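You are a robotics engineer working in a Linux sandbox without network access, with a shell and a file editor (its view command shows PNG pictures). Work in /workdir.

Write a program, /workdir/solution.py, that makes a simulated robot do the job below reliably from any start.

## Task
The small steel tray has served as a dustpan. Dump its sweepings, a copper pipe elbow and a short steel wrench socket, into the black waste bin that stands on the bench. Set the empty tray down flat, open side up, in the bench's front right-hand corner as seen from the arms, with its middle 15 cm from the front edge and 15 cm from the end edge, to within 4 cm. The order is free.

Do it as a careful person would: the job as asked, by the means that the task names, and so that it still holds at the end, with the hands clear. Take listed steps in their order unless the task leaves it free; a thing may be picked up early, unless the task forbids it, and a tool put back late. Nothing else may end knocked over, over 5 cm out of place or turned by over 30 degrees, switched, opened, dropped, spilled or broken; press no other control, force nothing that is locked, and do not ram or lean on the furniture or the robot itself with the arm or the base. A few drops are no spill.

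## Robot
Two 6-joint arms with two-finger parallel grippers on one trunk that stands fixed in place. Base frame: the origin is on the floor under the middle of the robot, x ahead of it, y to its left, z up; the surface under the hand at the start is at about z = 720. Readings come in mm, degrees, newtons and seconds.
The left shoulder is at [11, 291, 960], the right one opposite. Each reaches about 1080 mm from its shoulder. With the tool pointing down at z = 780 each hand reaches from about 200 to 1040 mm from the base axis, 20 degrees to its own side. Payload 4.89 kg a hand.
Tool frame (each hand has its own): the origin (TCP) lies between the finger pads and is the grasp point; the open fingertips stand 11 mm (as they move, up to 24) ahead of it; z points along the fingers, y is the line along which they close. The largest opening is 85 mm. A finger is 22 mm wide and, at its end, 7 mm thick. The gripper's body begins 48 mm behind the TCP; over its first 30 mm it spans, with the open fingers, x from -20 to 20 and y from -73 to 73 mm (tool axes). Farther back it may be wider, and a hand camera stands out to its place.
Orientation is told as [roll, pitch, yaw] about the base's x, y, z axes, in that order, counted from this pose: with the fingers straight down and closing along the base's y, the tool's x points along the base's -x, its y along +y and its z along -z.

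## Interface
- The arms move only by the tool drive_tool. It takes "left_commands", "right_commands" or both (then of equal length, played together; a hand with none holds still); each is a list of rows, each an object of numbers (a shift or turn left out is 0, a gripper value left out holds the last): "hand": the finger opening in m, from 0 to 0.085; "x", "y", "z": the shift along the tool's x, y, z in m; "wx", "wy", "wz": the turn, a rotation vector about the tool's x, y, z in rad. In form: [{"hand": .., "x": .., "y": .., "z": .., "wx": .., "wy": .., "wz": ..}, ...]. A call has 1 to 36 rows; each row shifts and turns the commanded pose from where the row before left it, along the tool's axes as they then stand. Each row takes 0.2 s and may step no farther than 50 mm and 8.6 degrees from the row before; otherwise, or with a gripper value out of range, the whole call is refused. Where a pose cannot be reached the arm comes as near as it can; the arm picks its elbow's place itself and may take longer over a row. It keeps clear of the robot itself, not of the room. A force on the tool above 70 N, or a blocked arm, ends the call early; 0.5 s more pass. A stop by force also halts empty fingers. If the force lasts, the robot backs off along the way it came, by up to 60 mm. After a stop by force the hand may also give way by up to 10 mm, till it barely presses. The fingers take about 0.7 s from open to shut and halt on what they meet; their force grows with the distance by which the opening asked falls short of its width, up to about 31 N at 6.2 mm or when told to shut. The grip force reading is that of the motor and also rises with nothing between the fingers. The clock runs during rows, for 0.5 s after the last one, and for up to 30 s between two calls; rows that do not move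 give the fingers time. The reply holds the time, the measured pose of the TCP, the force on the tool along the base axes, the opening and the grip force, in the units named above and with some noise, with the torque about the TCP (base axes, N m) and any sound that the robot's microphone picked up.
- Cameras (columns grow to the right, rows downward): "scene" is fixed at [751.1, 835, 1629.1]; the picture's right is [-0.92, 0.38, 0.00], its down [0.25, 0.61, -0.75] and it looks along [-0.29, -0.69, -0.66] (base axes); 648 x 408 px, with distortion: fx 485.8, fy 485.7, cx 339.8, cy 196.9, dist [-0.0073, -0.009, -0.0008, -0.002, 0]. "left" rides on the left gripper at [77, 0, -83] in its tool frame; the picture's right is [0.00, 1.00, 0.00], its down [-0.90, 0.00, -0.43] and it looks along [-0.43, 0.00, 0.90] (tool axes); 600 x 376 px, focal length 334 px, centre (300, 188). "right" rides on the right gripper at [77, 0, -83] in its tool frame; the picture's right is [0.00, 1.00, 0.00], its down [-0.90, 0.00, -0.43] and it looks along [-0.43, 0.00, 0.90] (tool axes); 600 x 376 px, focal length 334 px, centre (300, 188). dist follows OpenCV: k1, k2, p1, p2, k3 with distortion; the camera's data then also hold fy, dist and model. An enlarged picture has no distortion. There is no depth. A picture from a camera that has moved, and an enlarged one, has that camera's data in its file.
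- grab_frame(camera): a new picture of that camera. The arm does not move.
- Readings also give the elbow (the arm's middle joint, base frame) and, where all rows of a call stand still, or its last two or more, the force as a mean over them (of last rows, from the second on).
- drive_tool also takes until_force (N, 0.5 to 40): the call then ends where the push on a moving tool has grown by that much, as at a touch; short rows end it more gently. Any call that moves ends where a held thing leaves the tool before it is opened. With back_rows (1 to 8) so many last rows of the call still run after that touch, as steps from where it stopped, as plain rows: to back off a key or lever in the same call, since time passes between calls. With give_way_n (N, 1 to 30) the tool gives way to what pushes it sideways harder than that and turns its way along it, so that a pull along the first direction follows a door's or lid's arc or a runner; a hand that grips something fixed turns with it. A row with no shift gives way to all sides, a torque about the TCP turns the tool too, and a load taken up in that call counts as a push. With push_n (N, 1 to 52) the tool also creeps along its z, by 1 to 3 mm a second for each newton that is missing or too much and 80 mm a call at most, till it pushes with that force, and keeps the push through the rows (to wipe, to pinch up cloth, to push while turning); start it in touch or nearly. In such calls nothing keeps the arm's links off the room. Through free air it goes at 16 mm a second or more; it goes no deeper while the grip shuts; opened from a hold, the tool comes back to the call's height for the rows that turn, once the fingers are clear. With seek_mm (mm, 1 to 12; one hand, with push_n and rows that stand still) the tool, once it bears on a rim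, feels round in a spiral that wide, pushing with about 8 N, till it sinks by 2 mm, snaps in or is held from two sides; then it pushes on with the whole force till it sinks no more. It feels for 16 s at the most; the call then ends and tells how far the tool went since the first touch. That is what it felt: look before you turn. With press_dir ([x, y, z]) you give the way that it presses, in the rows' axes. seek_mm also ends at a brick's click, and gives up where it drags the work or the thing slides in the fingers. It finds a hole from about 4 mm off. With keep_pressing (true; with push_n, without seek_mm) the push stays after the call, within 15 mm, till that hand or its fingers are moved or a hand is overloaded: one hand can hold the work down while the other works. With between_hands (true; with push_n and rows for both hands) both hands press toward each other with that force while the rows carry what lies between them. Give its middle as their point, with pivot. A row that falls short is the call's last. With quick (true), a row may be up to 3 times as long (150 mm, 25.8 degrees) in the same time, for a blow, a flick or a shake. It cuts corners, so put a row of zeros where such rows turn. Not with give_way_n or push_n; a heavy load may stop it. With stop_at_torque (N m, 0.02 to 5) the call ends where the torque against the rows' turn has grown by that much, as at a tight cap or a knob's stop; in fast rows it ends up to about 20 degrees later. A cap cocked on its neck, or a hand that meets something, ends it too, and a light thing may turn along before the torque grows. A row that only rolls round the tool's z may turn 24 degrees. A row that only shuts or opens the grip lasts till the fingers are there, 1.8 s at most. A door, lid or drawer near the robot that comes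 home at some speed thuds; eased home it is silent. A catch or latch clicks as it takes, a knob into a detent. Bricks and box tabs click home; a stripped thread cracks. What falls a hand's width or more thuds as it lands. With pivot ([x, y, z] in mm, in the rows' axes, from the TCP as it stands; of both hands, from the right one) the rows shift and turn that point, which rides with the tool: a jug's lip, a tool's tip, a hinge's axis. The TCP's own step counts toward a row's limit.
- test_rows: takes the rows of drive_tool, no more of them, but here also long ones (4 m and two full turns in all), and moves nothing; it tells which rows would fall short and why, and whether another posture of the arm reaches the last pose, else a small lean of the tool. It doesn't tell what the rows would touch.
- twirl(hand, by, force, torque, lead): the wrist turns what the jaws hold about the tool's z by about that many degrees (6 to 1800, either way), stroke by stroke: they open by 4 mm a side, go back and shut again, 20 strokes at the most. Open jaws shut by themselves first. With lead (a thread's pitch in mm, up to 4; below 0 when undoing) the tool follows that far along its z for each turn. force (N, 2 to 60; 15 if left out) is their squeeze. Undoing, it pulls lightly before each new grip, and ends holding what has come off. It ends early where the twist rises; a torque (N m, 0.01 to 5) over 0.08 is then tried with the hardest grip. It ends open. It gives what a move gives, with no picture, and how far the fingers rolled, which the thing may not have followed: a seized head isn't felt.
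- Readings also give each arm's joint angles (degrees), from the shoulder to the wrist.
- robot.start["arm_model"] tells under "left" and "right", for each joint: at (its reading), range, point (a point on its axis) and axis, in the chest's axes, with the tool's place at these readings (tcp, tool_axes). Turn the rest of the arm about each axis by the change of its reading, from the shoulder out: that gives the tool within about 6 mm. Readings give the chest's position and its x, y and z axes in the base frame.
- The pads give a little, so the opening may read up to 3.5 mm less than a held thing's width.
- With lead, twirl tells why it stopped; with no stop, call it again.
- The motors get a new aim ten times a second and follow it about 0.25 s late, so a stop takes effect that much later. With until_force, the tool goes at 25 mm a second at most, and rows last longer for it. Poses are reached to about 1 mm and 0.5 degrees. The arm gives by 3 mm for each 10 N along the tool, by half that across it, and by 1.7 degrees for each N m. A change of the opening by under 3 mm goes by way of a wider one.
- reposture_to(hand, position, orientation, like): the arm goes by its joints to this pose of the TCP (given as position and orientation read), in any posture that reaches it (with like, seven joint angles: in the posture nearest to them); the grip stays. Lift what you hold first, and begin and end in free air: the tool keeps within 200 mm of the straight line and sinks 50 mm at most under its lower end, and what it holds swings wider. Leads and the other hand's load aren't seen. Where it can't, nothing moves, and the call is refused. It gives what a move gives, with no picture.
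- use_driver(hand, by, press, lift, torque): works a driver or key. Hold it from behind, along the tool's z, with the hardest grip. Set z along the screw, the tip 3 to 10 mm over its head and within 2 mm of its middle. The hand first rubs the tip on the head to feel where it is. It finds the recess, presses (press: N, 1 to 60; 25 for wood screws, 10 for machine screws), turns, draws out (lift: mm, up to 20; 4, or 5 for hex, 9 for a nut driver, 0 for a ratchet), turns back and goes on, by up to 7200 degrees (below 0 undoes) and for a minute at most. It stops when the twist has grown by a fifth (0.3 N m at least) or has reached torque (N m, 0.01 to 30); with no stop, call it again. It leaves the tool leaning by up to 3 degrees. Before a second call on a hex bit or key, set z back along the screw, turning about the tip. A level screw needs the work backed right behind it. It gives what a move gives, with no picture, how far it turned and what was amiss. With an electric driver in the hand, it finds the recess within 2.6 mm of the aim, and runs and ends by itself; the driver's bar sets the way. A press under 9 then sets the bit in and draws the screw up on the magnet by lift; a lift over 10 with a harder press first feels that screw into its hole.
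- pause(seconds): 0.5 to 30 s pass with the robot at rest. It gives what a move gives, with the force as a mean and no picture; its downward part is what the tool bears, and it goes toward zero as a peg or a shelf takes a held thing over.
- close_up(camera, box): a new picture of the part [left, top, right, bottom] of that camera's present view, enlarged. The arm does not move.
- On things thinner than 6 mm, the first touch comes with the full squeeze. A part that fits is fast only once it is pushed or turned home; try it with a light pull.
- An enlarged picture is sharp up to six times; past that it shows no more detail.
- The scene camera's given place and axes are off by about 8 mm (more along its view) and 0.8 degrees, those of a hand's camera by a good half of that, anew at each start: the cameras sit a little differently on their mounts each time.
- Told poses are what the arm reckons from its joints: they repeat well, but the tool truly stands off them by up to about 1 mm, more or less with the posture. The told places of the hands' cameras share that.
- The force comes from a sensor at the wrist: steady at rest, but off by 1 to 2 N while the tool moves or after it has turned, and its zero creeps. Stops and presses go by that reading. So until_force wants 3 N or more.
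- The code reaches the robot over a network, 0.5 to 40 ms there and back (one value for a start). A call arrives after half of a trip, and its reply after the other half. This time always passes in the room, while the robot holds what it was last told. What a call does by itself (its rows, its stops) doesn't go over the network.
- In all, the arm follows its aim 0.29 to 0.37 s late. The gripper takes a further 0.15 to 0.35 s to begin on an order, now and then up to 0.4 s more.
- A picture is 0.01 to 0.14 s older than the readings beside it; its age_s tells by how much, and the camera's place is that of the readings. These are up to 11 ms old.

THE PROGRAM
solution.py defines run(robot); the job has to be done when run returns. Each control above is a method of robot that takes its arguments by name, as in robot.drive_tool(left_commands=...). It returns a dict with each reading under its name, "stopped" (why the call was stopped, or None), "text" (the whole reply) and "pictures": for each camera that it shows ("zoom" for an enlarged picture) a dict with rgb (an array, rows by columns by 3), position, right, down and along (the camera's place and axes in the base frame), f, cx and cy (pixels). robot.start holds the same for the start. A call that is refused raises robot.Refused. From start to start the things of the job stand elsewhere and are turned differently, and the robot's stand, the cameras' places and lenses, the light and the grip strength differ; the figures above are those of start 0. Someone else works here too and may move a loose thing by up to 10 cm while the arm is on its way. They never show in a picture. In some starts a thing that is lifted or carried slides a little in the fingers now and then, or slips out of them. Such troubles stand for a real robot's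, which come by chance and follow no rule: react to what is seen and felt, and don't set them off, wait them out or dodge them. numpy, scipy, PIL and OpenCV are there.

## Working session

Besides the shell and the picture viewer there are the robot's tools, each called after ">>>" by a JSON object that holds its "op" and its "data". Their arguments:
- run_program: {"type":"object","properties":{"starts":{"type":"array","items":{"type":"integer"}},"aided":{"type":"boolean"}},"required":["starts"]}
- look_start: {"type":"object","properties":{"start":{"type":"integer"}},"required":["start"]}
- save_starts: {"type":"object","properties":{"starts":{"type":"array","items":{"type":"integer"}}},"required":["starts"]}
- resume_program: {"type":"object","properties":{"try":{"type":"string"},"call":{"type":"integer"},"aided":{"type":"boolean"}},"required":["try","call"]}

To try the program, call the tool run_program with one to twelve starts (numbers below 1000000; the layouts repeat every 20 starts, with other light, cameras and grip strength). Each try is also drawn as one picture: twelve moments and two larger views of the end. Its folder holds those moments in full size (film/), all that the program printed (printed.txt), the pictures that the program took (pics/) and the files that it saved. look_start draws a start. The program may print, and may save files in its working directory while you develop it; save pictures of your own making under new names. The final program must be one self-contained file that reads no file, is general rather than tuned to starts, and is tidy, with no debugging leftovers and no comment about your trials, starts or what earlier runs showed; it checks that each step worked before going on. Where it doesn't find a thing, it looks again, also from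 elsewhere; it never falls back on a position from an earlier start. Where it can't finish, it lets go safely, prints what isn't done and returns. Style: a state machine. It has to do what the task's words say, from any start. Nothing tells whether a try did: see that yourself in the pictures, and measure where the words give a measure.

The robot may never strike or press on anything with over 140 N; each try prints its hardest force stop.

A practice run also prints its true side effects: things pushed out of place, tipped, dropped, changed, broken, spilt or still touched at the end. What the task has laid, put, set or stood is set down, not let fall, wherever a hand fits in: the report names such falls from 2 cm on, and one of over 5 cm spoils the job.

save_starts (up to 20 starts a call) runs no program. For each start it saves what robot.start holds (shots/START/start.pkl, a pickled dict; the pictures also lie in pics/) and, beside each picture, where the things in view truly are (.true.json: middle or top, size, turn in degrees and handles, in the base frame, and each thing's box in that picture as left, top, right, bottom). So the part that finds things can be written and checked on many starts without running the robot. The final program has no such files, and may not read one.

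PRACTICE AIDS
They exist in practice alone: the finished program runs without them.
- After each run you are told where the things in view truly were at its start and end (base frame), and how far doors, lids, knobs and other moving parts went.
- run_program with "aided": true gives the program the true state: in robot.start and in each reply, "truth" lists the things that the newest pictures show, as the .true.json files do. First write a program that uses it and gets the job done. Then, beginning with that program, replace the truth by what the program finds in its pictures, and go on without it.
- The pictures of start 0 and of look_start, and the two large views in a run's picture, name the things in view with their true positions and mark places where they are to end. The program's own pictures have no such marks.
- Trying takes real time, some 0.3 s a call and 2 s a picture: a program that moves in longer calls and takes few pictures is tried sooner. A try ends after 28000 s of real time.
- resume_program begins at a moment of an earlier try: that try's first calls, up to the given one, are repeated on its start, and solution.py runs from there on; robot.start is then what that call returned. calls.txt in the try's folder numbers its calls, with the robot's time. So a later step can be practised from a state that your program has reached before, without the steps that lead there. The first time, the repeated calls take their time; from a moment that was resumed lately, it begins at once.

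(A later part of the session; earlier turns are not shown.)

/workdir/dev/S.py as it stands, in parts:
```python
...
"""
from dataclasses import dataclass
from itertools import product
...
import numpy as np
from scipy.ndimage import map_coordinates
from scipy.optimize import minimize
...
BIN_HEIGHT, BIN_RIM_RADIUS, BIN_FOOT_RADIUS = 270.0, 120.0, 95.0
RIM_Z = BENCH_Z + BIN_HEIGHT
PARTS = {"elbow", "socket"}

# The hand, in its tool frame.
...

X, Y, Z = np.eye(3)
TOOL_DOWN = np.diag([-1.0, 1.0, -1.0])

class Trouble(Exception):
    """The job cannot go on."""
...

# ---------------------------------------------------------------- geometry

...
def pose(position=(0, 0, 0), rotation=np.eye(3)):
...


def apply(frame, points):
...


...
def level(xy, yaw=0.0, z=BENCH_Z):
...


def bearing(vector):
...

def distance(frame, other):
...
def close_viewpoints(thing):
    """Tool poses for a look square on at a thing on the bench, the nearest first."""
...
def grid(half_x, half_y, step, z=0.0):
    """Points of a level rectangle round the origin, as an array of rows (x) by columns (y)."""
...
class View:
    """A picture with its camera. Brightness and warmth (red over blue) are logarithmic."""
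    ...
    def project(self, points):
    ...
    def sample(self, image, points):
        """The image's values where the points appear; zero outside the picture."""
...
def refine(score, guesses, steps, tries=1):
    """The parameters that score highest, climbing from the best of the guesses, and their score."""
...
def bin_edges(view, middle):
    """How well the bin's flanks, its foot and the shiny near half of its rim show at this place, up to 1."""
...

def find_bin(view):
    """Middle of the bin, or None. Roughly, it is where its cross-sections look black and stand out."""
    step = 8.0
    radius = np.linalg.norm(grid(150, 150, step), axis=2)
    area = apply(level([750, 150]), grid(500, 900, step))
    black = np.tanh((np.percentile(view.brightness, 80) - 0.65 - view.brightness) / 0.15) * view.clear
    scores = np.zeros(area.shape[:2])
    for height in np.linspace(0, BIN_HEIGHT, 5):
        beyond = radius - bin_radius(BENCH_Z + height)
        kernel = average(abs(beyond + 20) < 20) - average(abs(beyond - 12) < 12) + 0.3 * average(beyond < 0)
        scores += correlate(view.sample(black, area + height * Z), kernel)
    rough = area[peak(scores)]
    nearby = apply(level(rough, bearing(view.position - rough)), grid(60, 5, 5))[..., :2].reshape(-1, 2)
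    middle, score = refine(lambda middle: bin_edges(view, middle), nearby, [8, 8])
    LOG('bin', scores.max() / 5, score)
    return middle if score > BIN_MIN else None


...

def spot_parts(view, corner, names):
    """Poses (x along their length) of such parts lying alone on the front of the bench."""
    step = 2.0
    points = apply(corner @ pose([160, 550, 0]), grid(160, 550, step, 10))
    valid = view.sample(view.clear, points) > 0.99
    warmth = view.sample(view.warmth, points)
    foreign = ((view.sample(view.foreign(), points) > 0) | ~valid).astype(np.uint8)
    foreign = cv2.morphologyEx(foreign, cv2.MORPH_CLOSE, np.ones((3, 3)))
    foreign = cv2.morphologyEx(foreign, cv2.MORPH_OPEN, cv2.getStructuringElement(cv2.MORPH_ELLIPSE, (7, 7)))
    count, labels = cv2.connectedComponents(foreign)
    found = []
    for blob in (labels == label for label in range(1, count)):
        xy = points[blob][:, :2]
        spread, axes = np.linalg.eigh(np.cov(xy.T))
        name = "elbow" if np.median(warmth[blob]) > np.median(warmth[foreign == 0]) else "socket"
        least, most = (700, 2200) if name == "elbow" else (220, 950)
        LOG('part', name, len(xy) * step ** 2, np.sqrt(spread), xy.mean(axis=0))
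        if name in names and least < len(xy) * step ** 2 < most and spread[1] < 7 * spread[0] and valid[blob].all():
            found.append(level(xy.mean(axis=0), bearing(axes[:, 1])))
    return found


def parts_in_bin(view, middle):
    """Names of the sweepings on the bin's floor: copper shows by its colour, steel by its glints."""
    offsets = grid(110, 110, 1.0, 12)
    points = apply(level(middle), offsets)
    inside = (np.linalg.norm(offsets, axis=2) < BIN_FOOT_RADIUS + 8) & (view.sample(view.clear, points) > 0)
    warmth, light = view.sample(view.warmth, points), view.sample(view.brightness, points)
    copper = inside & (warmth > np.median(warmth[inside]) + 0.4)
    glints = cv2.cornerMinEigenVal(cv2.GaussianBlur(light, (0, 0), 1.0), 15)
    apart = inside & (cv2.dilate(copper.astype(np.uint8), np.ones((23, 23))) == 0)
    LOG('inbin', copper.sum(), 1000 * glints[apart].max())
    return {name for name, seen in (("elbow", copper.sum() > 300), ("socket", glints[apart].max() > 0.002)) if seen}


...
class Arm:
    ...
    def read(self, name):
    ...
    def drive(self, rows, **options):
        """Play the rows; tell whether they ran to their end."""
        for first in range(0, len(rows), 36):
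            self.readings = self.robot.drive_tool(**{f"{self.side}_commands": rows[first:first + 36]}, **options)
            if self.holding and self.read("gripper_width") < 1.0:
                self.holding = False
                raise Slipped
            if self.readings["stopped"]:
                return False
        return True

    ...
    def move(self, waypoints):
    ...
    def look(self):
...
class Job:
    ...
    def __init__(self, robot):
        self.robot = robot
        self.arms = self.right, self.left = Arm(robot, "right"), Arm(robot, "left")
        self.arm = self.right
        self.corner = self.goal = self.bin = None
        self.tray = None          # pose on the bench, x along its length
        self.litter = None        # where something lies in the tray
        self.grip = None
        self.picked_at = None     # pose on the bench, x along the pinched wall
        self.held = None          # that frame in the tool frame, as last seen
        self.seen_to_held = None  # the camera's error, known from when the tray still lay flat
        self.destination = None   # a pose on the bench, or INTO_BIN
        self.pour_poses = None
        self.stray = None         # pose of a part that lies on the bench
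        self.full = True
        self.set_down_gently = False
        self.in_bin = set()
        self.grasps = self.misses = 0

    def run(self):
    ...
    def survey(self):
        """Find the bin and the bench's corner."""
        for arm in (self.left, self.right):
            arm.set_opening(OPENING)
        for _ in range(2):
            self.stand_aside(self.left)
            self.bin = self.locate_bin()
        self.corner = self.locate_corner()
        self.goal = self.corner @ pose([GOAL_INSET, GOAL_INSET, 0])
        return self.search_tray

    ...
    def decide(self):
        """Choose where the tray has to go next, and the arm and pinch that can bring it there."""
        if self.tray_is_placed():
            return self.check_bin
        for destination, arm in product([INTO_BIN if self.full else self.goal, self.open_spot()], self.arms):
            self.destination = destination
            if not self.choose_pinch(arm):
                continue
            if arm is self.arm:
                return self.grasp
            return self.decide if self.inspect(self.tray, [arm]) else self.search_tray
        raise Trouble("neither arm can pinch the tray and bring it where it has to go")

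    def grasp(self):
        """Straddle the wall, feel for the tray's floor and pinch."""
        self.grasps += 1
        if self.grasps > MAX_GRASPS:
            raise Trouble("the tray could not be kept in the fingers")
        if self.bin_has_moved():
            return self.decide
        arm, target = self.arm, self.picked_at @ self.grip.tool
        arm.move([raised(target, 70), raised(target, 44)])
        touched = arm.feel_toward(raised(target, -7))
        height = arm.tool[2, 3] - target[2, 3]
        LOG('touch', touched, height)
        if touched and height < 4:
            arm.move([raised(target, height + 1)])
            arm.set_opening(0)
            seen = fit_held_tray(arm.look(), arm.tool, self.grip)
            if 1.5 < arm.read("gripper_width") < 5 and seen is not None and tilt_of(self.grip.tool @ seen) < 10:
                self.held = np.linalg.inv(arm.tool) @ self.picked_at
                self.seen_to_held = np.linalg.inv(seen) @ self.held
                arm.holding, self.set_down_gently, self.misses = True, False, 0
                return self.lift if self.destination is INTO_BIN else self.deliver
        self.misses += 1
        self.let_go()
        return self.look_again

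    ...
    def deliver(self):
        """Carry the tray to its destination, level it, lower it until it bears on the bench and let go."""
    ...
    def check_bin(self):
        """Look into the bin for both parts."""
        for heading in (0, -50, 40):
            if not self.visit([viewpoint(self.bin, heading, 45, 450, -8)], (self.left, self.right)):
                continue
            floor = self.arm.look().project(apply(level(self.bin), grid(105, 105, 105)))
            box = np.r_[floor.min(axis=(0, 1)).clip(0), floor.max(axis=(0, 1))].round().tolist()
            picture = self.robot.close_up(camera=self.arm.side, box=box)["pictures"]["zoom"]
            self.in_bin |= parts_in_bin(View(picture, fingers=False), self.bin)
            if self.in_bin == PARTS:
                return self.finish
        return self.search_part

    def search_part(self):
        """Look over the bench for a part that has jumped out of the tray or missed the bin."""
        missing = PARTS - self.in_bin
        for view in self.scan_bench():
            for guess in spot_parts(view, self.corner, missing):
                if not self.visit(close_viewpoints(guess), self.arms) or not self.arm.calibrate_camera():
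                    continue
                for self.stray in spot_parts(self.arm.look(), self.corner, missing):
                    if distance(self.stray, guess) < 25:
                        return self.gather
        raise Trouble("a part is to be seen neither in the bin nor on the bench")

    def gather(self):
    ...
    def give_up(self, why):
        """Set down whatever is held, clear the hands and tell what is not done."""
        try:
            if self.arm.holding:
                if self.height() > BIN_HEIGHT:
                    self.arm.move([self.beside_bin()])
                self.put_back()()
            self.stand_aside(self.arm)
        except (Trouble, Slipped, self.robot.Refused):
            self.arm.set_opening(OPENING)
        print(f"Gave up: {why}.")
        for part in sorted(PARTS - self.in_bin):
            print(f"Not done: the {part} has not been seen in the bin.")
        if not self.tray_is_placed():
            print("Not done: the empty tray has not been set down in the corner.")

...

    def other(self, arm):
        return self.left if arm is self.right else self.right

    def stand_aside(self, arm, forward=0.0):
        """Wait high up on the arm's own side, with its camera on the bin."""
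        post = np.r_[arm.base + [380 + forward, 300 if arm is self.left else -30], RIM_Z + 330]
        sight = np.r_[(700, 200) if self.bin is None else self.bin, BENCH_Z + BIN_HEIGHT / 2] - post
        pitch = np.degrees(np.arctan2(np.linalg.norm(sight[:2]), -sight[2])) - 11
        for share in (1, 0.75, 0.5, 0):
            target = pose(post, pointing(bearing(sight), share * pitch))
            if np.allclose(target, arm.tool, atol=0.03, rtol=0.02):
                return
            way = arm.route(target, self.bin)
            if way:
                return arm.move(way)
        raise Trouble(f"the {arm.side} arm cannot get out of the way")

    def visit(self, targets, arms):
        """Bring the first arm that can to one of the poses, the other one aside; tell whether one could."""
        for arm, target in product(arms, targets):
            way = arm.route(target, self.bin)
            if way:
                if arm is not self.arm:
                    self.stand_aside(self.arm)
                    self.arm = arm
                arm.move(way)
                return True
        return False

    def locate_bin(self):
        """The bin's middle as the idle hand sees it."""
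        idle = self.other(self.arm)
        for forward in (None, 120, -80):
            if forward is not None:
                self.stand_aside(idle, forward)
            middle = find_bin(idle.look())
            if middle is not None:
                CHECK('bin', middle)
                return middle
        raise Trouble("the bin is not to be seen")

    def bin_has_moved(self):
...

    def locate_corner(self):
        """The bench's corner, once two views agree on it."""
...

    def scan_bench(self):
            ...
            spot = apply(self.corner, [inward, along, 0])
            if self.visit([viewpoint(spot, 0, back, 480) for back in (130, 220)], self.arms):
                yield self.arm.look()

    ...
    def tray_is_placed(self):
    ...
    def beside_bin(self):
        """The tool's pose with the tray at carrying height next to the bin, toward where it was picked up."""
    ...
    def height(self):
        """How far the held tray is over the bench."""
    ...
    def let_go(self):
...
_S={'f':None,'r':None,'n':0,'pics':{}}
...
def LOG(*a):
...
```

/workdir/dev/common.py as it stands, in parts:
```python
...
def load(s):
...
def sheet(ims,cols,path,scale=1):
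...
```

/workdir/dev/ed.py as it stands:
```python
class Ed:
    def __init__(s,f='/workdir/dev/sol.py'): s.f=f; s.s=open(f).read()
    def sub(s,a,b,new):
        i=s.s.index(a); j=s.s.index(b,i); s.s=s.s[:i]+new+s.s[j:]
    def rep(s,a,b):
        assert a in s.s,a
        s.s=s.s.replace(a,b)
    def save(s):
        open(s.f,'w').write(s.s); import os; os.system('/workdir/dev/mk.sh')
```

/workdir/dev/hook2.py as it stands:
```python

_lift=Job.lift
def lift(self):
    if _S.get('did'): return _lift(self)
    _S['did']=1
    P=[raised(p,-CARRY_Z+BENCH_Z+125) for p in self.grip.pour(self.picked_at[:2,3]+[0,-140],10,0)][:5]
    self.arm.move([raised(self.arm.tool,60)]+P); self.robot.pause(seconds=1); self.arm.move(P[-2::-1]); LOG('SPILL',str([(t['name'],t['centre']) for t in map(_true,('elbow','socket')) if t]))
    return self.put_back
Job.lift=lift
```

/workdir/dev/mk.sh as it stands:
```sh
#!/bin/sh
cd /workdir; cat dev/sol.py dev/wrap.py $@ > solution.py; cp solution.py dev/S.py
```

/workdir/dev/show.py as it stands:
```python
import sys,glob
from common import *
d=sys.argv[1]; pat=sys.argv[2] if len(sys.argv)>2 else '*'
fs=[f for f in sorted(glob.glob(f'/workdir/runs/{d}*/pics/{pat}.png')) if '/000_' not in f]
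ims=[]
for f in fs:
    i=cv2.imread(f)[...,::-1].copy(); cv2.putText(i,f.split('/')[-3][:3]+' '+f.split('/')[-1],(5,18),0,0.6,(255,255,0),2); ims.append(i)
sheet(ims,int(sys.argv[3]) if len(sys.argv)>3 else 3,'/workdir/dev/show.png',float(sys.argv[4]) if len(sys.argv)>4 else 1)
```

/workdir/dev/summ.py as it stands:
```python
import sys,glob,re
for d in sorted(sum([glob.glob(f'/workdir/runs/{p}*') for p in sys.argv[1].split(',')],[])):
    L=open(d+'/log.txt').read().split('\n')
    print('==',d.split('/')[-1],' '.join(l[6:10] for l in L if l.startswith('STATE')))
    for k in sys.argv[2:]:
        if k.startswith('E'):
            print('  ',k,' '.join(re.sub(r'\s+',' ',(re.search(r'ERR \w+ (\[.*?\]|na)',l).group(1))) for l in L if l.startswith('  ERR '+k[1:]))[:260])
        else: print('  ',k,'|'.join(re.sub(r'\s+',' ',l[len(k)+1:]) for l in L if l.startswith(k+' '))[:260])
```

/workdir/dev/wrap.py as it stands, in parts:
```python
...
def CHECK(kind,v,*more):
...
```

```bash
cd /workdir/dev; python3 held.py 015; tail -32 ../runs/015_start63/log.txt | tr -s ' ' | sed 's/\] \[[^]]*\]/]/' | cut -c1-120; python3 show.py 015_start6[39] '0[3-6]*right' 3 0.8
```

```text
61 c1036 t-0.88 0.37:X SLIP c746 t-1.08 0.28:X 0.25:1/1 0.31:3/1 T2 0.26:3/3 d1.87 c0
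63 c1134 t-1.08 0.24:X 0.29:1/5 d-1.36 c0 t-1.08 0.34:X 0.33:3/0 d10.14 d10.57 d11.27 0.4:5/7 d0.24
69 c1190 t-1.18 0.38:X T2 0.36:2/1 d10.04 d10.06 d10.06 0.23:8/10 d14.02 d12.31 d12.26
STATE decide
STATE grasp
bin 0.82 0.49
 ERR bin [-7. 4.4]
 t 45.1 right 5 [678.9 -12.5 795.6] 16.8 
 t 48.8 right 15 [680.7 -12.3 750.2] 16.8 stopped in row 15 (right hand): the force on the tool changed by as mu
touch True -1.08
 t 49.6 right 1 [680.8 -12.4 751.3] 16.8 
 t 51.0 right 1 [680.8 -12.3 751.5] 2.8 
held 0.34 [-0.4 1.9 1.6 -0.4 -2.5]
STATE deliver
 t 53.8 right 10 [ 671.5 -311.2 787.1] 2.8 
held 0.33 [-2.8 3. -0.8 0.9 -2.6]
 ERR held [-1. 1.3 0.7] yaw 0.21 tilt 2.85 0 [ 654. -266.7 763.7]
 t 54.7 right 1 [ 674.6 -311.3 766.6] 3.6 
 t 56.1 right 8 [ 675.3 -312.3 760.8] 4.0 stopped in row 4 (right hand): the force on the tool changed by as muc
down 10.14
 t 57.2 right 7 [ 674.9 -311.9 761.5] 4.0 stopped in row 3 (right hand): the force on the tool changed by as muc
down 10.57
 t 58.2 right 7 [ 675. -312. 762.2] 3.6 stopped in row 3 (right hand): the force on the tool changed by as muc
down 11.27
 t 61.0 right 10 [682.4 -13.3 779.4] 2.8 
held 0.4 [ 3.3 2.6 2.1 -0.2 -2.9]
 ERR held [ 1.3 -0.2 -1.1] yaw 0.58 tilt 5.43 7 [667.3 29.8 752.9]
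 t 61.9 right 1 [682. -12.8 766.9] 2.8 
 t 63.7 right 8 [681.9 -12.4 752.8] 2.8 stopped in row 6 (right hand): the force on the tool changed by as muc
down 0.24
 ERR release [ 2.2 -0.1 -1.8] yaw -0.12 tilt 0.32 1 [664.2 30.9 728.2]
 t 64.9 right 1 [681.8 -12.4 752.8] 16.8 
 t 66.0 right 2 [681.7 -12.6 817.7] 16.8 
 t 69.6 right 15 [ 439.8 -447.4 1322. ] 16.8 
END ('copper elbow', [735.0, -221.0, 732.0], 0) ('socket', [571.0, -118.0, 728.0], 90) ('screw tray', [662.0, 31.0, 728.
```

View /workdir/dev/show.png

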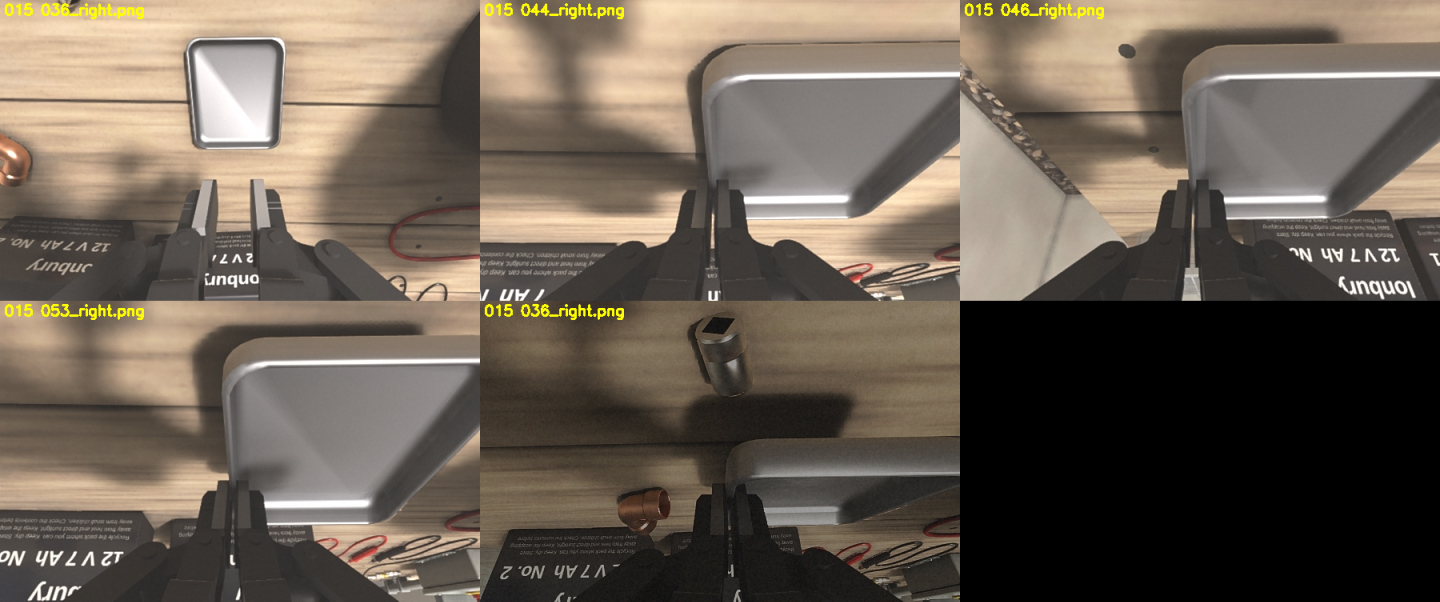

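```bash
cd /workdir/dev && python3 - <<'E'
from ed import *
e=Ed()
e.rep('''        if self.tray_is_placed():
            return self.check_bin
''','''        if self.maybe_spilt:
            return self.search_part
        if self.tray_is_placed():
            return self.check_bin
''')
e.rep('''        self.set_down_gently = False
        self.let_go()''','''        self.set_down_gently, self.maybe_spilt = False, self.full
        self.let_go()''')
e.rep('''        raise Trouble("a part is to be seen neither in the bin nor on the bench")
''','''        if not self.maybe_spilt:
            raise Trouble("a part is to be seen neither in the bin nor on the bench")
        self.maybe_spilt = False
        return self.look_again
''')
e.rep('''        self.set_down_gently = False
        self.in_bin''','''        self.set_down_gently = self.maybe_spilt = False
        self.in_bin''')
e.sub('''        try:
            if self.arm.holding:''','        print(f"Gave up','''        failures = (Trouble, Slipped, self.robot.Refused)
        if self.arm.holding:
            with suppress(*failures):
                if self.height() > BIN_HEIGHT:
                    self.arm.move([self.beside_bin()])
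                self.destination = self.picked_at
                self.deliver()
        with suppress(*failures):
            self.let_go()
            self.stand_aside(self.arm)
''')
e.rep('from dataclasses import','from contextlib import suppress\nfrom dataclasses import')
e.save()
E
cat > t9.py <<'E'
import sys,glob,json,re
from common import *; import S
from S import *
def pic(f):
    p=json.load(open(f[:-4]+'.json')); p['rgb']=cv2.imread(f)[...,::-1].copy(); return p
if __name__=='__main__':
  n=0
  for r in sorted(glob.glob('/workdir/runs/01[012]*')):
    s=int(r.split('start')[1]); d,T=load(s%20); c=level(np.array(T['plank bench top']['top'][:2])-[478,610])
    for f in sorted(glob.glob(r+'/pics/*right.png')):
        p=pic(f)
        if p['along'][2]>-0.85 or p['position'][2]<950: continue
        S._S['all']=[]; n+=1
        o=spot_parts(View(p),c,PARTS)
        if o: print(f[14:],[x[:2,3]-c[:2,3] for x in o],[a[1:4] for a in S._S['all'] if a[2]<2200])
  print(n)
E
python3 t9.py | cut -c1-200 | tail -30
```

```text
010_start24/pics/012_right.png [array([309.3,   3.8])] [('socket', 228.0, array([3.1, 6. ])), ('socket', 1788.0, array([ 4.1, 36.4])), ('socket', 232.0, array([2.8, 6.9]))]
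010_start25/pics/000_right.png [array([ 87.9, 688.2])] [('socket', 428.0, array([5., 7.]))]
011_start46/pics/012_right.png [array([302.9,   9.9])] [('socket', 596.0, array([6. , 8.1])), ('socket', 580.0, array([ 2.5, 19.1]))]
011_start53/pics/000_right.png [array([139. , 786.9])] [('socket', 268.0, array([4.3, 5. ]))]
011_start56/pics/012_right.png [array([291.8, 766.6])] [('socket', 72.0, array([2.1, 3.1])), ('socket', 1056.0, array([ 2.5, 35.1])), ('socket', 300.0, array([4.2, 5.9])), ('socket', 2116.0, array([ 4
012_start10/pics/012_right.png [array([ 95.8, 638.5])] [('socket', 84.0, array([2.1, 3.6])), ('socket', 424.0, array([4.6, 7.5])), ('socket', 728.0, array([ 2.5, 24.2]))]
012_start10/pics/062_right.png [array([122.7, 649.3]), array([161.9, 699.7])] [('socket', 112.0, array([2.4, 4.2])), ('socket', 572.0, array([5.6, 8.2])), ('socket', 476.0, array([ 3.9, 10.4])), ('soc
012_start13/pics/012_right.png [array([298.6,   6. ])] [('socket', 520.0, array([ 4.7, 10.7])), ('socket', 2020.0, array([ 5. , 33.2])), ('socket', 384.0, array([4.2, 7.6])), ('socket', 1848.0, array(
189
```

```bash
cd /workdir/dev && python3 - <<'E'
from ed import *
e=Ed()
e.sub('def spot_parts(','def parts_in_bin(','''def spot_parts(view, corner, names):
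    """Poses (x along their length) of such parts lying alone on the front of the bench."""
    step = 2.0
    points = apply(corner @ pose([160, 560, 0]), grid(160, 550, step, 10))
    warmth = view.sample(view.warmth, points)
    foreign = 1 + view.sample((view.foreign() - 1) * view.clear, points)
    patches = cv2.morphologyEx((foreign > 0).astype(np.uint8), cv2.MORPH_CLOSE, np.ones((3, 3)))
    patches = cv2.morphologyEx(patches, cv2.MORPH_OPEN, cv2.getStructuringElement(cv2.MORPH_ELLIPSE, (7, 7)))
    count, labels = cv2.connectedComponents(patches)
    found = []
    for patch in (labels == label for label in range(1, count)):
        around = abs(distance_transform_edt(~patch) * step - 10) < 4
        name = "elbow" if np.median(warmth[patch]) > np.median(warmth[around]) else "socket"
        least, most = PART_AREAS[name]
        if name not in names or not least < patch.sum() * step ** 2 < most or patch.sum() > patch[1:-1, 1:-1].sum():
            continue
        spread, axes = np.linalg.eigh(np.cov(points[patch][:, :2].T))
        LOG('part', name, patch.sum() * step ** 2, np.sqrt(spread), foreign[patch].mean(), foreign[around].mean())
        if spread[1] < 7 * spread[0] and foreign[patch].mean() - foreign[around].mean() > 1.3:
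            found.append(level(points[patch].mean(axis=0), bearing(axes[:, 1])))
    return found


''')
e.rep('from scipy.ndimage import map','from scipy.ndimage import distance_transform_edt, map')
e.rep('PARTS = {"elbow", "socket"}\n','PART_AREAS = {"elbow": (700, 2200), "socket": (220, 950)}  # square mm, seen from above\nPARTS = set(PART_AREAS)\n')
e.save()
E
sed -i 's/if o: print/if S._S["all"]: print/; s/a\[1:4\]/a[1:]/' t9.py; python3 t9.py | cut -c1-200 | tail -30; sed -i 's/\[0,-140\]/[-10,-210]/; s/    return self.put_back/    self.maybe_spilt=True; return self.put_back/' hook2.py && ./mk.sh dev/hook2.py
```

```text
010_start25/pics/000_right.png [] [('socket', np.float64(428.0), array([5., 7.]), np.float32(0.06541663), np.float32(-0.2090449))]
011_start53/pics/000_right.png [] [('socket', np.float64(268.0), array([4.3, 5. ]), np.float32(0.053369064), np.float32(-0.09328516))]
011_start56/pics/012_right.png [] [('socket', np.float64(300.0), array([4.2, 5.9]), np.float32(0.2501209), np.float32(-0.25896))]
012_start10/pics/012_right.png [] [('socket', np.float64(424.0), array([4.6, 7.5]), np.float32(0.06850186), np.float32(-0.22729042))]
012_start10/pics/062_right.png [] [('socket', np.float64(572.0), array([5.6, 8.2]), np.float32(0.0401294), np.float32(-0.19751851)), ('socket', np.float64(476.0), array([ 3.9, 10.4]), np.float32(0.043
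189
```

>>> {"op": "run_program", "data": {"starts": [63,69,73,75], "aided": true}}

```text
start 63: the program ran to its end; ended at 124 s after 85 calls; force stops 0; side effects: copper elbow on the floor; picture: runs/016_start63/film.png
truly, at the start (base frame, mm): copper elbow middle [684.0, 30.0, 736.0], turned -90.0 degrees; waste bin middle [633.0, 330.0, 855.0], turned -155.0 degrees; socket middle [632.0, 30.0, 738.0], turned -90.0 degrees; screw tray middle [660.0, 30.0, 728.0], turned -90.0 degrees; plank bench top top [990.0, 190.0, 720.0], turned -90.0 degrees
truly, at the end (base frame, mm): waste bin middle [633.0, 330.0, 855.0], turned -155.0 degrees; socket middle [532.0, -184.0, 728.0], turned 121.0 degrees; screw tray middle [659.0, -266.0, 728.0], turned -91.0 degrees; plank bench top top [990.0, 190.0, 720.0], turned -90.0 degrees
Gave up: a part is to be seen neither in the bin nor on the bench.
Not done: the elbow has not been seen in the bin.

start 69: the program ran to its end; ended at 156 s after 90 calls; force stops 0; side effects: none; picture: runs/016_start69/film.png
truly, at the start (base frame, mm): copper elbow middle [734.0, 30.0, 736.0], turned -90.0 degrees; waste bin middle [671.0, 309.0, 855.0], turned -92.0 degrees; socket middle [682.0, 30.0, 738.0], turned -90.0 degrees; screw tray middle [710.0, 30.0, 728.0], turned -90.0 degrees; plank bench top top [1040.0, 190.0, 720.0], turned -90.0 degrees
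truly, at the end (base frame, mm): copper elbow middle [677.0, 335.0, 737.0], turned -160.0 degrees; waste bin middle [671.0, 309.0, 855.0], turned -92.0 degrees; socket middle [620.0, -193.0, 734.0], turned 155.0 degrees; screw tray middle [714.0, -263.0, 728.0], turned -90.0 degrees; plank bench top top [1040.0, 190.0, 720.0], turned -90.0 degrees
Done: the elbow and the socket are in the bin, and the empty tray stands in the corner.

start 73: the program ran to its end; ended at 141 s after 92 calls; force stops 0; side effects: none; picture: runs/016_start73/film.png
truly, at the start (base frame, mm): copper elbow middle [684.0, -20.0, 736.0], turned -90.0 degrees; waste bin middle [633.0, 400.0, 855.0], turned -7.0 degrees; socket middle [632.0, -20.0, 738.0], turned -90.0 degrees; screw tray middle [660.0, -20.0, 728.0], turned -90.0 degrees; plank bench top top [990.0, 140.0, 720.0], turned -90.0 degrees
truly, at the end (base frame, mm): copper elbow middle [559.0, 373.0, 746.0], turned -52.0 degrees; waste bin middle [634.0, 400.0, 855.0], turned -7.0 degrees; socket middle [544.0, -207.0, 728.0], turned -89.0 degrees; screw tray middle [661.0, -324.0, 728.0], turned -90.0 degrees; plank bench top top [990.0, 140.0, 720.0], turned -90.0 degrees
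Done: the elbow and the socket are in the bin, and the empty tray stands in the corner.

start 75: the program ran to its end; ended at 134 s after 88 calls; force stops 0; side effects: none; picture: runs/016_start75/film.png
truly, at the start (base frame, mm): copper elbow middle [684.0, 30.0, 736.0], turned -90.0 degrees; waste bin middle [623.0, 344.0, 855.0], turned 6.0 degrees; socket middle [632.0, 30.0, 738.0], turned -90.0 degrees; screw tray middle [660.0, 30.0, 728.0], turned -90.0 degrees; plank bench top top [990.0, 190.0, 720.0], turned -90.0 degrees
truly, at the end (base frame, mm): copper elbow middle [566.0, 325.0, 736.0], turned -147.0 degrees; waste bin middle [623.0, 344.0, 855.0], turned 6.0 degrees; socket middle [647.0, 361.0, 733.0], turned 10.0 degrees
The tray slipped out of the fingers; looking for it.
The tray slipped out of the fingers; looking for it.
Done: the elbow and the socket are in the bin, and the empty tray stands in the corner.
```

```bash
cd /workdir/dev; python3 summ.py 016 part inbin | cut -c1-330; python3 summ.py 012,014,015 inbin | grep inbin | paste -s; cat > t10.py <<'E'
from t9 import *
ims=[]
for r,xy in (('63',(532,-184)),('69',(620,-193)),('73',(544,-207))):
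    k=0
    for f in sorted(glob.glob(f'/workdir/runs/016_start{r}/pics/0[3-9]*right.png')):
        p=pic(f); v=View(p); c=v.project(np.r_[xy,730]).astype(int)
        if p['position'][2]<950 or not(30<c[0]<570 and 30<c[1]<200) or k>3: continue
        k+=1
        for im in (p['rgb'],((v.foreign()+1)*127).astype(np.uint8)):
            ims.append(cv2.resize(im[c[1]-30:c[1]+30,c[0]-30:c[0]+30],None,fx=3,fy=3))
for f in sorted(glob.glob('/workdir/runs/016*/pics/*zoom.png')): ims.append(cv2.resize(cv2.imread(f)[:,112:488,::-1],(180,180),interpolation=cv2.INTER_AREA))
sheet(ims,8,'show.png')
E
python3 t10.py
```

```text
== 016_start63 surv sear deci gras lift put_ deli look deci sear look deci deci gras deli look deci chec sear
   part socket 224.0 [3.5 5.2] 0.52 -0.67|socket 432.0 [5. 7.3] 0.61 -0.53
   inbin 0 4.08|0 3.39|0 1.78
== 016_start69 surv sear deci gras lift put_ deli look deci sear gath look deci sear look deci deci gras lift pour deli look deci chec fini
   part elbow 1868.0 [10.2 16.9] 0.71 -0.85|elbow 1660.0 [ 9.4 16.4] 0.74 -0.87|socket 644.0 [ 3.8 14.4] 0.18 -0.38
   inbin 572 2.88
== 016_start73 surv sear deci gras lift put_ deli look deci sear gath look deci sear look deci deci gras lift pour deli look deci chec fini
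   part socket 244.0 [3.8 5.2] 0.72 -0.74|elbow 1704.0 [ 9.1 17. ] 0.58 -0.85|elbow 1760.0 [ 9.3 16.6] 0.57 -0.82|socket 356.0 [3.9 7.5] 0.69 -0.59|socket 380.0 [4.2 7.3] 0.61 -0.88
   inbin 994 2.46
== 016_start75 surv sear deci gras look deci gras lift reco sear deci sear look deci deci gras lift pour deli reco sear deci gras deli look deci chec fini
   part 
   inbin 659 22.23
   inbin 646 30.22	   inbin 637 42.42	   inbin 512 28.53	   inbin 771 35.91	   inbin 1021 33.55	   inbin 849 31.57	   inbin 677 23.47	   inbin 567 28.6	   inbin 602 20.83	   inbin 583 23.95	   inbin 603 22.13	   inbin 690 30.68	   inbin 	   inbin 
```

View /workdir/dev/show.png

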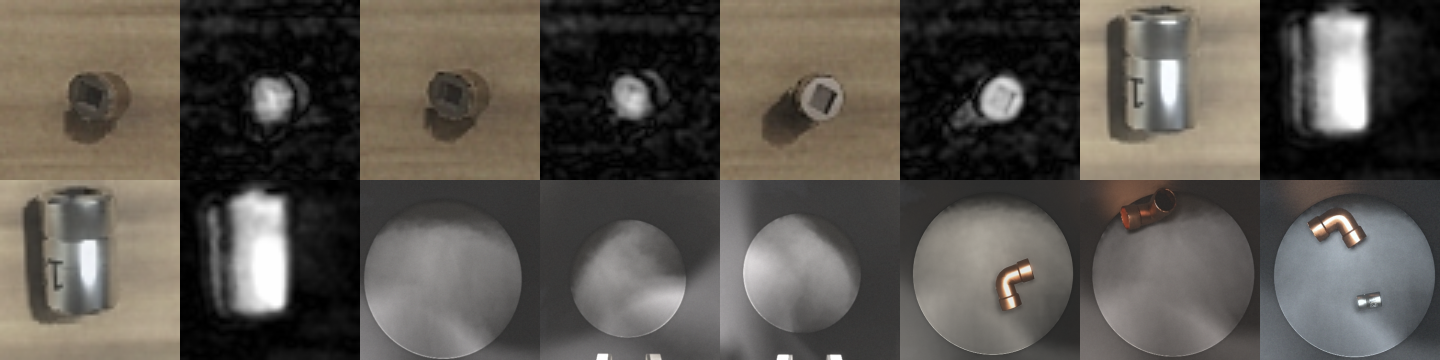

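```bash
cd /workdir/dev && python3 - <<'E'
from ed import *
e=Ed()
e.rep("glints[apart].max() > 0.002","glints[apart].max() > 0.009")
e.rep('"socket": (220, 950)','"socket": (100, 950)')
e.rep('"elbow": (700, 2200)','"elbow": (700, 2500)')
e.rep("cv2.MORPH_ELLIPSE, (7, 7)","cv2.MORPH_ELLIPSE, (5, 5)")
e.rep("foreign[around].mean() > 1.3","foreign[around].mean() > 1.05")
e.rep('''                if not self.visit(close_viewpoints(guess), self.arms) or not''','''                if sum(distance(guess, old) < 25 for old in self.empty_grabs) > 1:
                    continue
                if not self.visit(close_viewpoints(guess), self.arms) or not''')
e.rep('''            self.let_go()
            return self.search_part''','''            self.empty_grabs.append(self.stray)
            self.let_go()
            return self.search_part''')
e.rep('''        self.in_bin = set()
''','''        self.in_bin = set()
        self.empty_grabs = []
''')
e.save()
E
sed -i 's/if S._S\["all"\]: print.*/if o: print(f[14:],[x[:2,3]-c[:2,3] for x in o],[(a[1],int(a[2]),round(float(a[4]-a[5]),2)) for a in S._S["all"]])/' t9.py; python3 t9.py | cut -c1-200 | tail -30;  ./mk.sh dev/hook2.py
```

```text
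189
```

>>> {"op": "run_program", "data": {"starts": [69,73,72], "aided": true}}

```text
start 69: the program ran to its end; ended at 147 s after 90 calls; force stops 0; side effects: none; picture: runs/017_start69/film.png
truly, at the start (base frame, mm): copper elbow middle [734.0, 30.0, 736.0], turned -90.0 degrees; waste bin middle [671.0, 309.0, 855.0], turned -92.0 degrees; socket middle [682.0, 30.0, 738.0], turned -90.0 degrees; screw tray middle [710.0, 30.0, 728.0], turned -90.0 degrees; plank bench top top [1040.0, 190.0, 720.0], turned -90.0 degrees
truly, at the end (base frame, mm): copper elbow middle [726.0, 339.0, 737.0], turned -175.0 degrees; waste bin middle [671.0, 309.0, 855.0], turned -92.0 degrees; socket middle [563.0, -193.0, 728.0], turned 44.0 degrees; screw tray middle [714.0, -263.0, 728.0], turned -91.0 degrees; plank bench top top [1040.0, 190.0, 720.0], turned -90.0 degrees
Done: the elbow and the socket are in the bin, and the empty tray stands in the corner.

start 73: the program ran to its end; ended at 164 s after 103 calls; force stops 0; side effects: none; picture: runs/017_start73/film.png
truly, at the start (base frame, mm): copper elbow middle [684.0, -20.0, 736.0], turned -90.0 degrees; waste bin middle [633.0, 400.0, 855.0], turned -7.0 degrees; socket middle [632.0, -20.0, 738.0], turned -90.0 degrees; screw tray middle [660.0, -20.0, 728.0], turned -90.0 degrees; plank bench top top [990.0, 140.0, 720.0], turned -90.0 degrees
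truly, at the end (base frame, mm): copper elbow middle [650.0, 442.0, 737.0], turned -40.0 degrees; waste bin middle [632.0, 400.0, 855.0], turned -7.0 degrees; socket middle [702.0, 351.0, 732.0], turned 138.0 degrees; screw tray middle [663.0, -324.0, 728.0], turned -90.0 degrees; plank bench top top [990.0, 140.0, 720.0], turned -90.0 degrees
Done: the elbow and the socket are in the bin, and the empty tray stands in the corner.

start 72: the program ran to its end; ended at 186 s after 111 calls; force stops 0; side effects: copper elbow on the floor; picture: runs/017_start72/film.png
truly, at the start (base frame, mm): copper elbow middle [734.0, 30.0, 736.0], turned -90.0 degrees; waste bin middle [656.0, 320.0, 855.0], turned -89.0 degrees; socket middle [682.0, 30.0, 738.0], turned -90.0 degrees; screw tray middle [710.0, 30.0, 728.0], turned -90.0 degrees; plank bench top top [1040.0, 190.0, 720.0], turned -90.0 degrees
truly, at the end (base frame, mm): waste bin middle [656.0, 320.0, 855.0], turned -89.0 degrees; socket middle [658.0, 390.0, 732.0], turned 177.0 degrees; screw tray middle [711.0, -273.0, 728.0], turned -90.0 degrees; plank bench top top [1040.0, 190.0, 720.0], turned -90.0 degrees
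Gave up: a part is to be seen neither in the bin nor on the bench.
Not done: the elbow has not been seen in the bin.
```

```bash
cd /workdir/dev; python3 summ.py 017 part inbin SPILL | cut -c1-330; grep -h -A8 'STATE gather' ../runs/017_start72/log.txt | tr -s ' ' | sed 's/\] \[[^]]*\]/]/' | cut -c1-100;  cat > t10.py <<'E'
from t9 import *
ims=[]
for r,xy in (('69',(563,-193)),):
    k=0
    for f in sorted(glob.glob(f'/workdir/runs/017_start{r}/pics/0[3-9]*right.png')):
        p=pic(f); v=View(p); c=v.project(np.r_[xy,730]).astype(int)
        if p['position'][2]<950 or not(30<c[0]<570 and 30<c[1]<200) or k>1: continue
        k+=1
        for im in (p['rgb'],((v.foreign()+1)*127).astype(np.uint8)):
            ims.append(cv2.resize(im[c[1]-30:c[1]+30,c[0]-30:c[0]+30],None,fx=5,fy=5))
for f in sorted(glob.glob('/workdir/runs/017_start69/pics/*zoom.png')): ims.append(cv2.resize(cv2.imread(f)[:,112:488,::-1],(300,300),interpolation=cv2.INTER_AREA))
sheet(ims,5,'show.png')
E
python3 t10.py
```

```text
== 017_start69 surv sear deci gras lift put_ deli look deci sear gath look deci sear look deci deci gras lift pour deli look deci chec fini
   part elbow 2016.0 [10.9 17.2] 0.79 -0.84|elbow 1592.0 [ 9.1 16.2] 0.78 -0.83|socket 916.0 [ 3.8 22.6] 0.13 -0.51|socket 376.0 [ 2.4 13.6] 0.21 -0.33
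   inbin 575 16.19
   SPILL [('copper elbow', [772.0, -317.0, 733.0]), ('socket', [563.0, -193.0, 728.0])]
== 017_start72 surv sear deci gras lift put_ deli look deci sear gath look deci sear look deci deci gras lift pour deli look deci chec sear
   part socket 240.0 [3.4 5.8] 0.55 -0.89|socket 176.0 [3. 5.] 0.02 -0.05|socket 284.0 [3.2 7.3] 0.6 -0.89
   inbin 0 57.69|0 51.68|0 40.35
   SPILL [('copper elbow', [178.0, 423.0, 13.0]), ('socket', [644.0, -118.0, 729.0])]
== 017_start73 surv sear deci gras lift put_ deli look deci sear gath look deci sear gath look deci sear look deci deci gras lift pour deli look deci chec fini
   part socket 352.0 [3.7 7.7] 0.67 -0.88|elbow 1768.0 [ 9.3 17.5] 0.66 -0.79|socket 328.0 [3.4 8. ] 0.72 -0.87|elbow 1788.0 [ 9.4 17.6] 0.65 -0.79|elbow 1772.0 [ 9.6 15.8] 0.58 -0.75
   inbin 762 36.87
   SPILL [('copper elbow', [668.0, -349.0, 732.0]), ('socket', [608.0, -133.0, 728.0])]
STATE gather
 t 48.6 right 1 [ 652.3 -113.5 897.4] 65.6 
 t 49.9 right 3 [ 640.4 -119.8 795.9] 65.6 
 t 53.6 right 15 [ 640.4 -119.1 746.1] 65.6 
 t 55.5 right 1 [ 640.4 -119.2 746.1] 19.2 
 t 57.4 right 6 [702.5 28.1 795.8] 19.2 
 t 61.1 right 14 [703.8 27.1 750.3] 18.9 stopped in row 14 (right hand): the force on the tool chang
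 t 62.4 right 1 [703.8 27.1 750.3] 26.9 
 t 63.6 right 2 [703.1 27.8 815.2] 26.9 
```

View /workdir/dev/show.png

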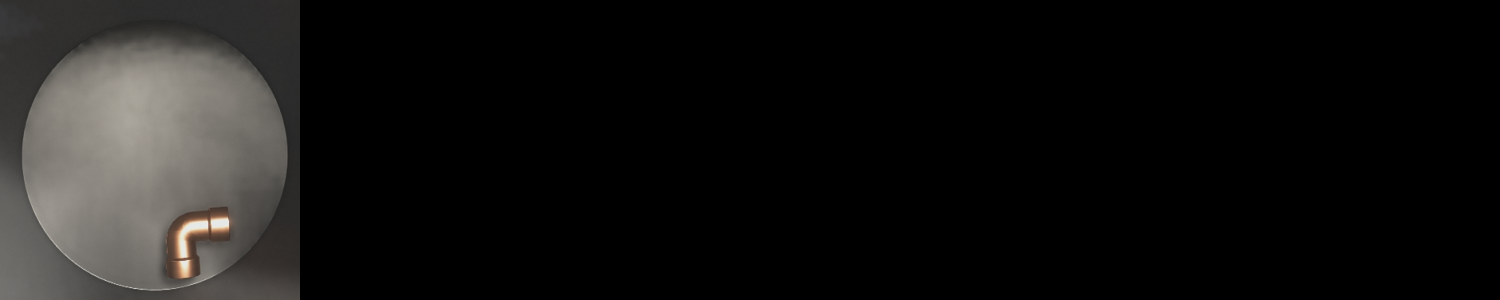

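```bash
cd /workdir/dev; cat > t11.py <<'E'
from t9 import *
D=[]
for f in sorted(glob.glob('/workdir/runs/0[01]*/pics/*zoom.png')):
    r=f.split('/')[3]
    if r<'009': continue
    d,T=load(int(r.split('start')[1])%20)
    D.append((r,View(pic(f),False),np.array(T['waste bin']['centre'][:2])+[-5,5],r not in('016_start63','016_start69','016_start73','017_start69')))
for th,dil,blk in [(0.4,23,15),(0.25,23,15),(0.25,27,15),(0.25,19,11),(0.25,23,11),(0.4,23,11),(0.25,17,9)]:
    P=[];N=[]
    for r,view,m,has in D:
        offsets = grid(110, 110, 1.0, 12); points = apply(level(m), offsets)
        inside = (np.linalg.norm(offsets, axis=2) < BIN_FOOT_RADIUS + 8) & (cv2.erode(view.sample(view.clear, points),np.ones((21,21))) > 0)
        warmth, light = view.sample(view.warmth, points), view.sample(view.brightness, points)
        copper = (cv2.blur(warmth,(3,3)) > np.median(warmth[inside]) + th)
        glints = cv2.cornerMinEigenVal(cv2.GaussianBlur(light, (0, 0), 1.0), blk)
        apart = inside & (cv2.dilate(copper.astype(np.uint8), np.ones((dil, dil))) == 0)
        (P if has else N).append(1000*glints[apart].max())
    print(th,dil,blk,np.sort(P)[:5],np.sort(N)[-3:],len(P))
E
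python3 t11.py
```

```text
0.4 23 15 [22.  22.1 22.2 22.6 23. ] [3.3 3.4 6. ] 43
0.25 23 15 [12.9 13.1 22.  22.1 22.2] [1.8 2.1 3.4] 43
0.25 27 15 [ 5.4 13.  22.  22.1 22.2] [1.8 2.1 3.4] 43
0.25 19 11 [14.6 20.4 20.6 21.9 22.5] [2.2 2.4 3.4] 43
0.25 23 11 [ 9.9 14.6 20.6 21.9 22.5] [2.2 2.4 3.4] 43
0.4 23 11 [14.6 20.6 21.9 22.5 23. ] [2.4 2.6 3.4] 43
0.25 17 9 [11.8 17.3 17.7 18.4 21.3] [2.5 2.7 3.5] 43
```

```bash
cd /workdir/dev && python3 - <<'E'
from ed import *
e=Ed()
e.sub('    inside = (np.linalg.norm(offsets','# ------------------------------------------------------------','''    inside = np.linalg.norm(offsets, axis=2) < BIN_FOOT_RADIUS + 8
    inside &= cv2.erode(view.sample(view.clear, points), np.ones((21, 21))) > 0
    warmth, light = cv2.blur(view.sample(view.warmth, points), (3, 3)), view.sample(view.brightness, points)
    copper = inside & (warmth > np.median(warmth[inside]) + 0.28)
    apart = inside & (distance_transform_edt(~copper) > 11)
    glints = cv2.cornerMinEigenVal(cv2.GaussianBlur(light, (0, 0), 1.0), 11) * apart
    LOG('inbin', copper.sum(), 1000 * glints.max())
    seen = {"elbow": copper.sum() > 250, "socket": glints.max() > 0.008}
    return {name for name in PARTS if seen[name]}


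''')
e.rep('for back in (130, 220)','for back in (165, 240)')
e.rep('def find_bin(view):','def find_bin(view, last_seen):')
e.rep('''    middle, score = refine(lambda middle: bin_edges(view, middle), nearby, [8, 8])''','''    guesses = nearby if last_seen is None else [last_seen, *nearby]
    middle, score = refine(lambda middle: bin_edges(view, middle), guesses, [8, 8])''')
e.sub('    def locate_bin(self)','    def locate_corner','''    def track_bin(self):
        """Look for the bin with the idle hand, from elsewhere if need be; tell whether it is in a new place."""
        idle = self.left if self.arm is self.right else self.right
        for forward in (None, 0, 120, -80):
            if forward is not None:
                self.stand_aside(idle, forward)
            middle = find_bin(idle.look(), self.bin)
            if middle is not None:
                CHECK('bin', middle)
                if self.bin is not None and np.linalg.norm(middle - self.bin) < 20:
                    return False
                self.bin = middle
                return True
        return False

''')
e.sub('    def other(self','    def stand_aside','')
e.rep('''        for _ in range(2):
            self.stand_aside(self.left)
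            self.bin = self.locate_bin()
''','''        self.stand_aside(self.left)
        if not self.track_bin():
            raise Trouble("the bin is not to be seen")
        self.stand_aside(self.left)
''')
e.rep('self.bin_has_moved()','self.track_bin()')
e.rep('''        for arm, target in product(arms, targets):
''','''        self.track_bin()
        for arm, target in product(arms, targets):
''')
e.rep('''            return self.check_bin
        for destination''','''            return self.finish if self.in_bin == PARTS else self.check_bin
        for destination''')
e.rep('''            if self.in_bin == PARTS:
                return self.finish''','''            if self.in_bin == PARTS:
                return self.look_again''')
e.rep('if self.holding and self.read("gripper_width") < 1.0:','if self.holding and (self.read("gripper_width") < 1 or "left the tool" in str(self.readings["stopped"])):')
e.rep('\nX, Y, Z = np.eye(3)','''
# The least scores (of at most 1) at which a thing counts as seen.
CORNER_MIN, BIN_MIN, SPOT_MIN, FIT_MIN, FINGER_MIN, HELD_MIN = 0.3, 0.3, 0.3, 0.22, 0.3, 0.1

X, Y, Z = np.eye(3)''')
e.save()
E
sed -i '/^CORNER_MIN/d' wrap.py; ./mk.sh; cat > t12.py <<'E'
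from t9 import *
o=[]
for s in range(60):
    d,_=load(s); _,T=load(s%20); t=np.array(T['waste bin']['centre'][:2])
    for c in ('right','left'):
        S.BIN_MIN=-1; b=S.find_bin(View(d['pictures'][c]),None); o.append((np.linalg.norm(b-t),S._S['last'][2]))
o=np.array(o); np.set_printoptions(precision=2)
print('wrong',np.sort(o[o[:,0]>40,1])[-12:],'right',np.sort(o[o[:,0]<=40,1])[:8],(o[:,0]<=40).sum())
P=[]
for f in sorted(glob.glob('/workdir/runs/0[01]*/pics/*zoom.png')):
    r=f.split('/')[3]
    if r<'009': continue
    d,T=load(int(r.split('start')[1])%20)
    x=parts_in_bin(View(pic(f),False),np.array(T['waste bin']['centre'][:2])+[5,-5])
    if len(x)<2: print(r,x,S._S['last'][1:])
    else: P.append(S._S['last'][1:])
print(np.min(P,axis=0))
E
python3 t12.py
```

```text
wrong [0.09 0.1  0.11 0.12 0.12 0.13 0.13 0.13 0.14 0.15 0.19 0.19] right [0.17 0.17 0.2  0.21 0.21 0.21 0.22 0.22] 107
016_start63 set() (np.int64(0), np.float32(2.3701632))
016_start63 set() (np.int64(0), np.float32(3.4172907))
016_start63 set() (np.int64(0), np.float32(2.2338405))
016_start69 {'elbow'} (np.int64(939), np.float32(1.8953271))
016_start73 {'elbow'} (np.int64(1146), np.float32(1.8883152))
017_start69 {'elbow'} (np.int64(1025), np.float32(2.216452))
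017_start72 {'socket'} (np.int64(0), np.float32(75.0079))
017_start72 {'socket'} (np.int64(0), np.float32(64.71589))
017_start72 {'socket'} (np.int64(0), np.float32(58.372173))
[923.    14.62]
```

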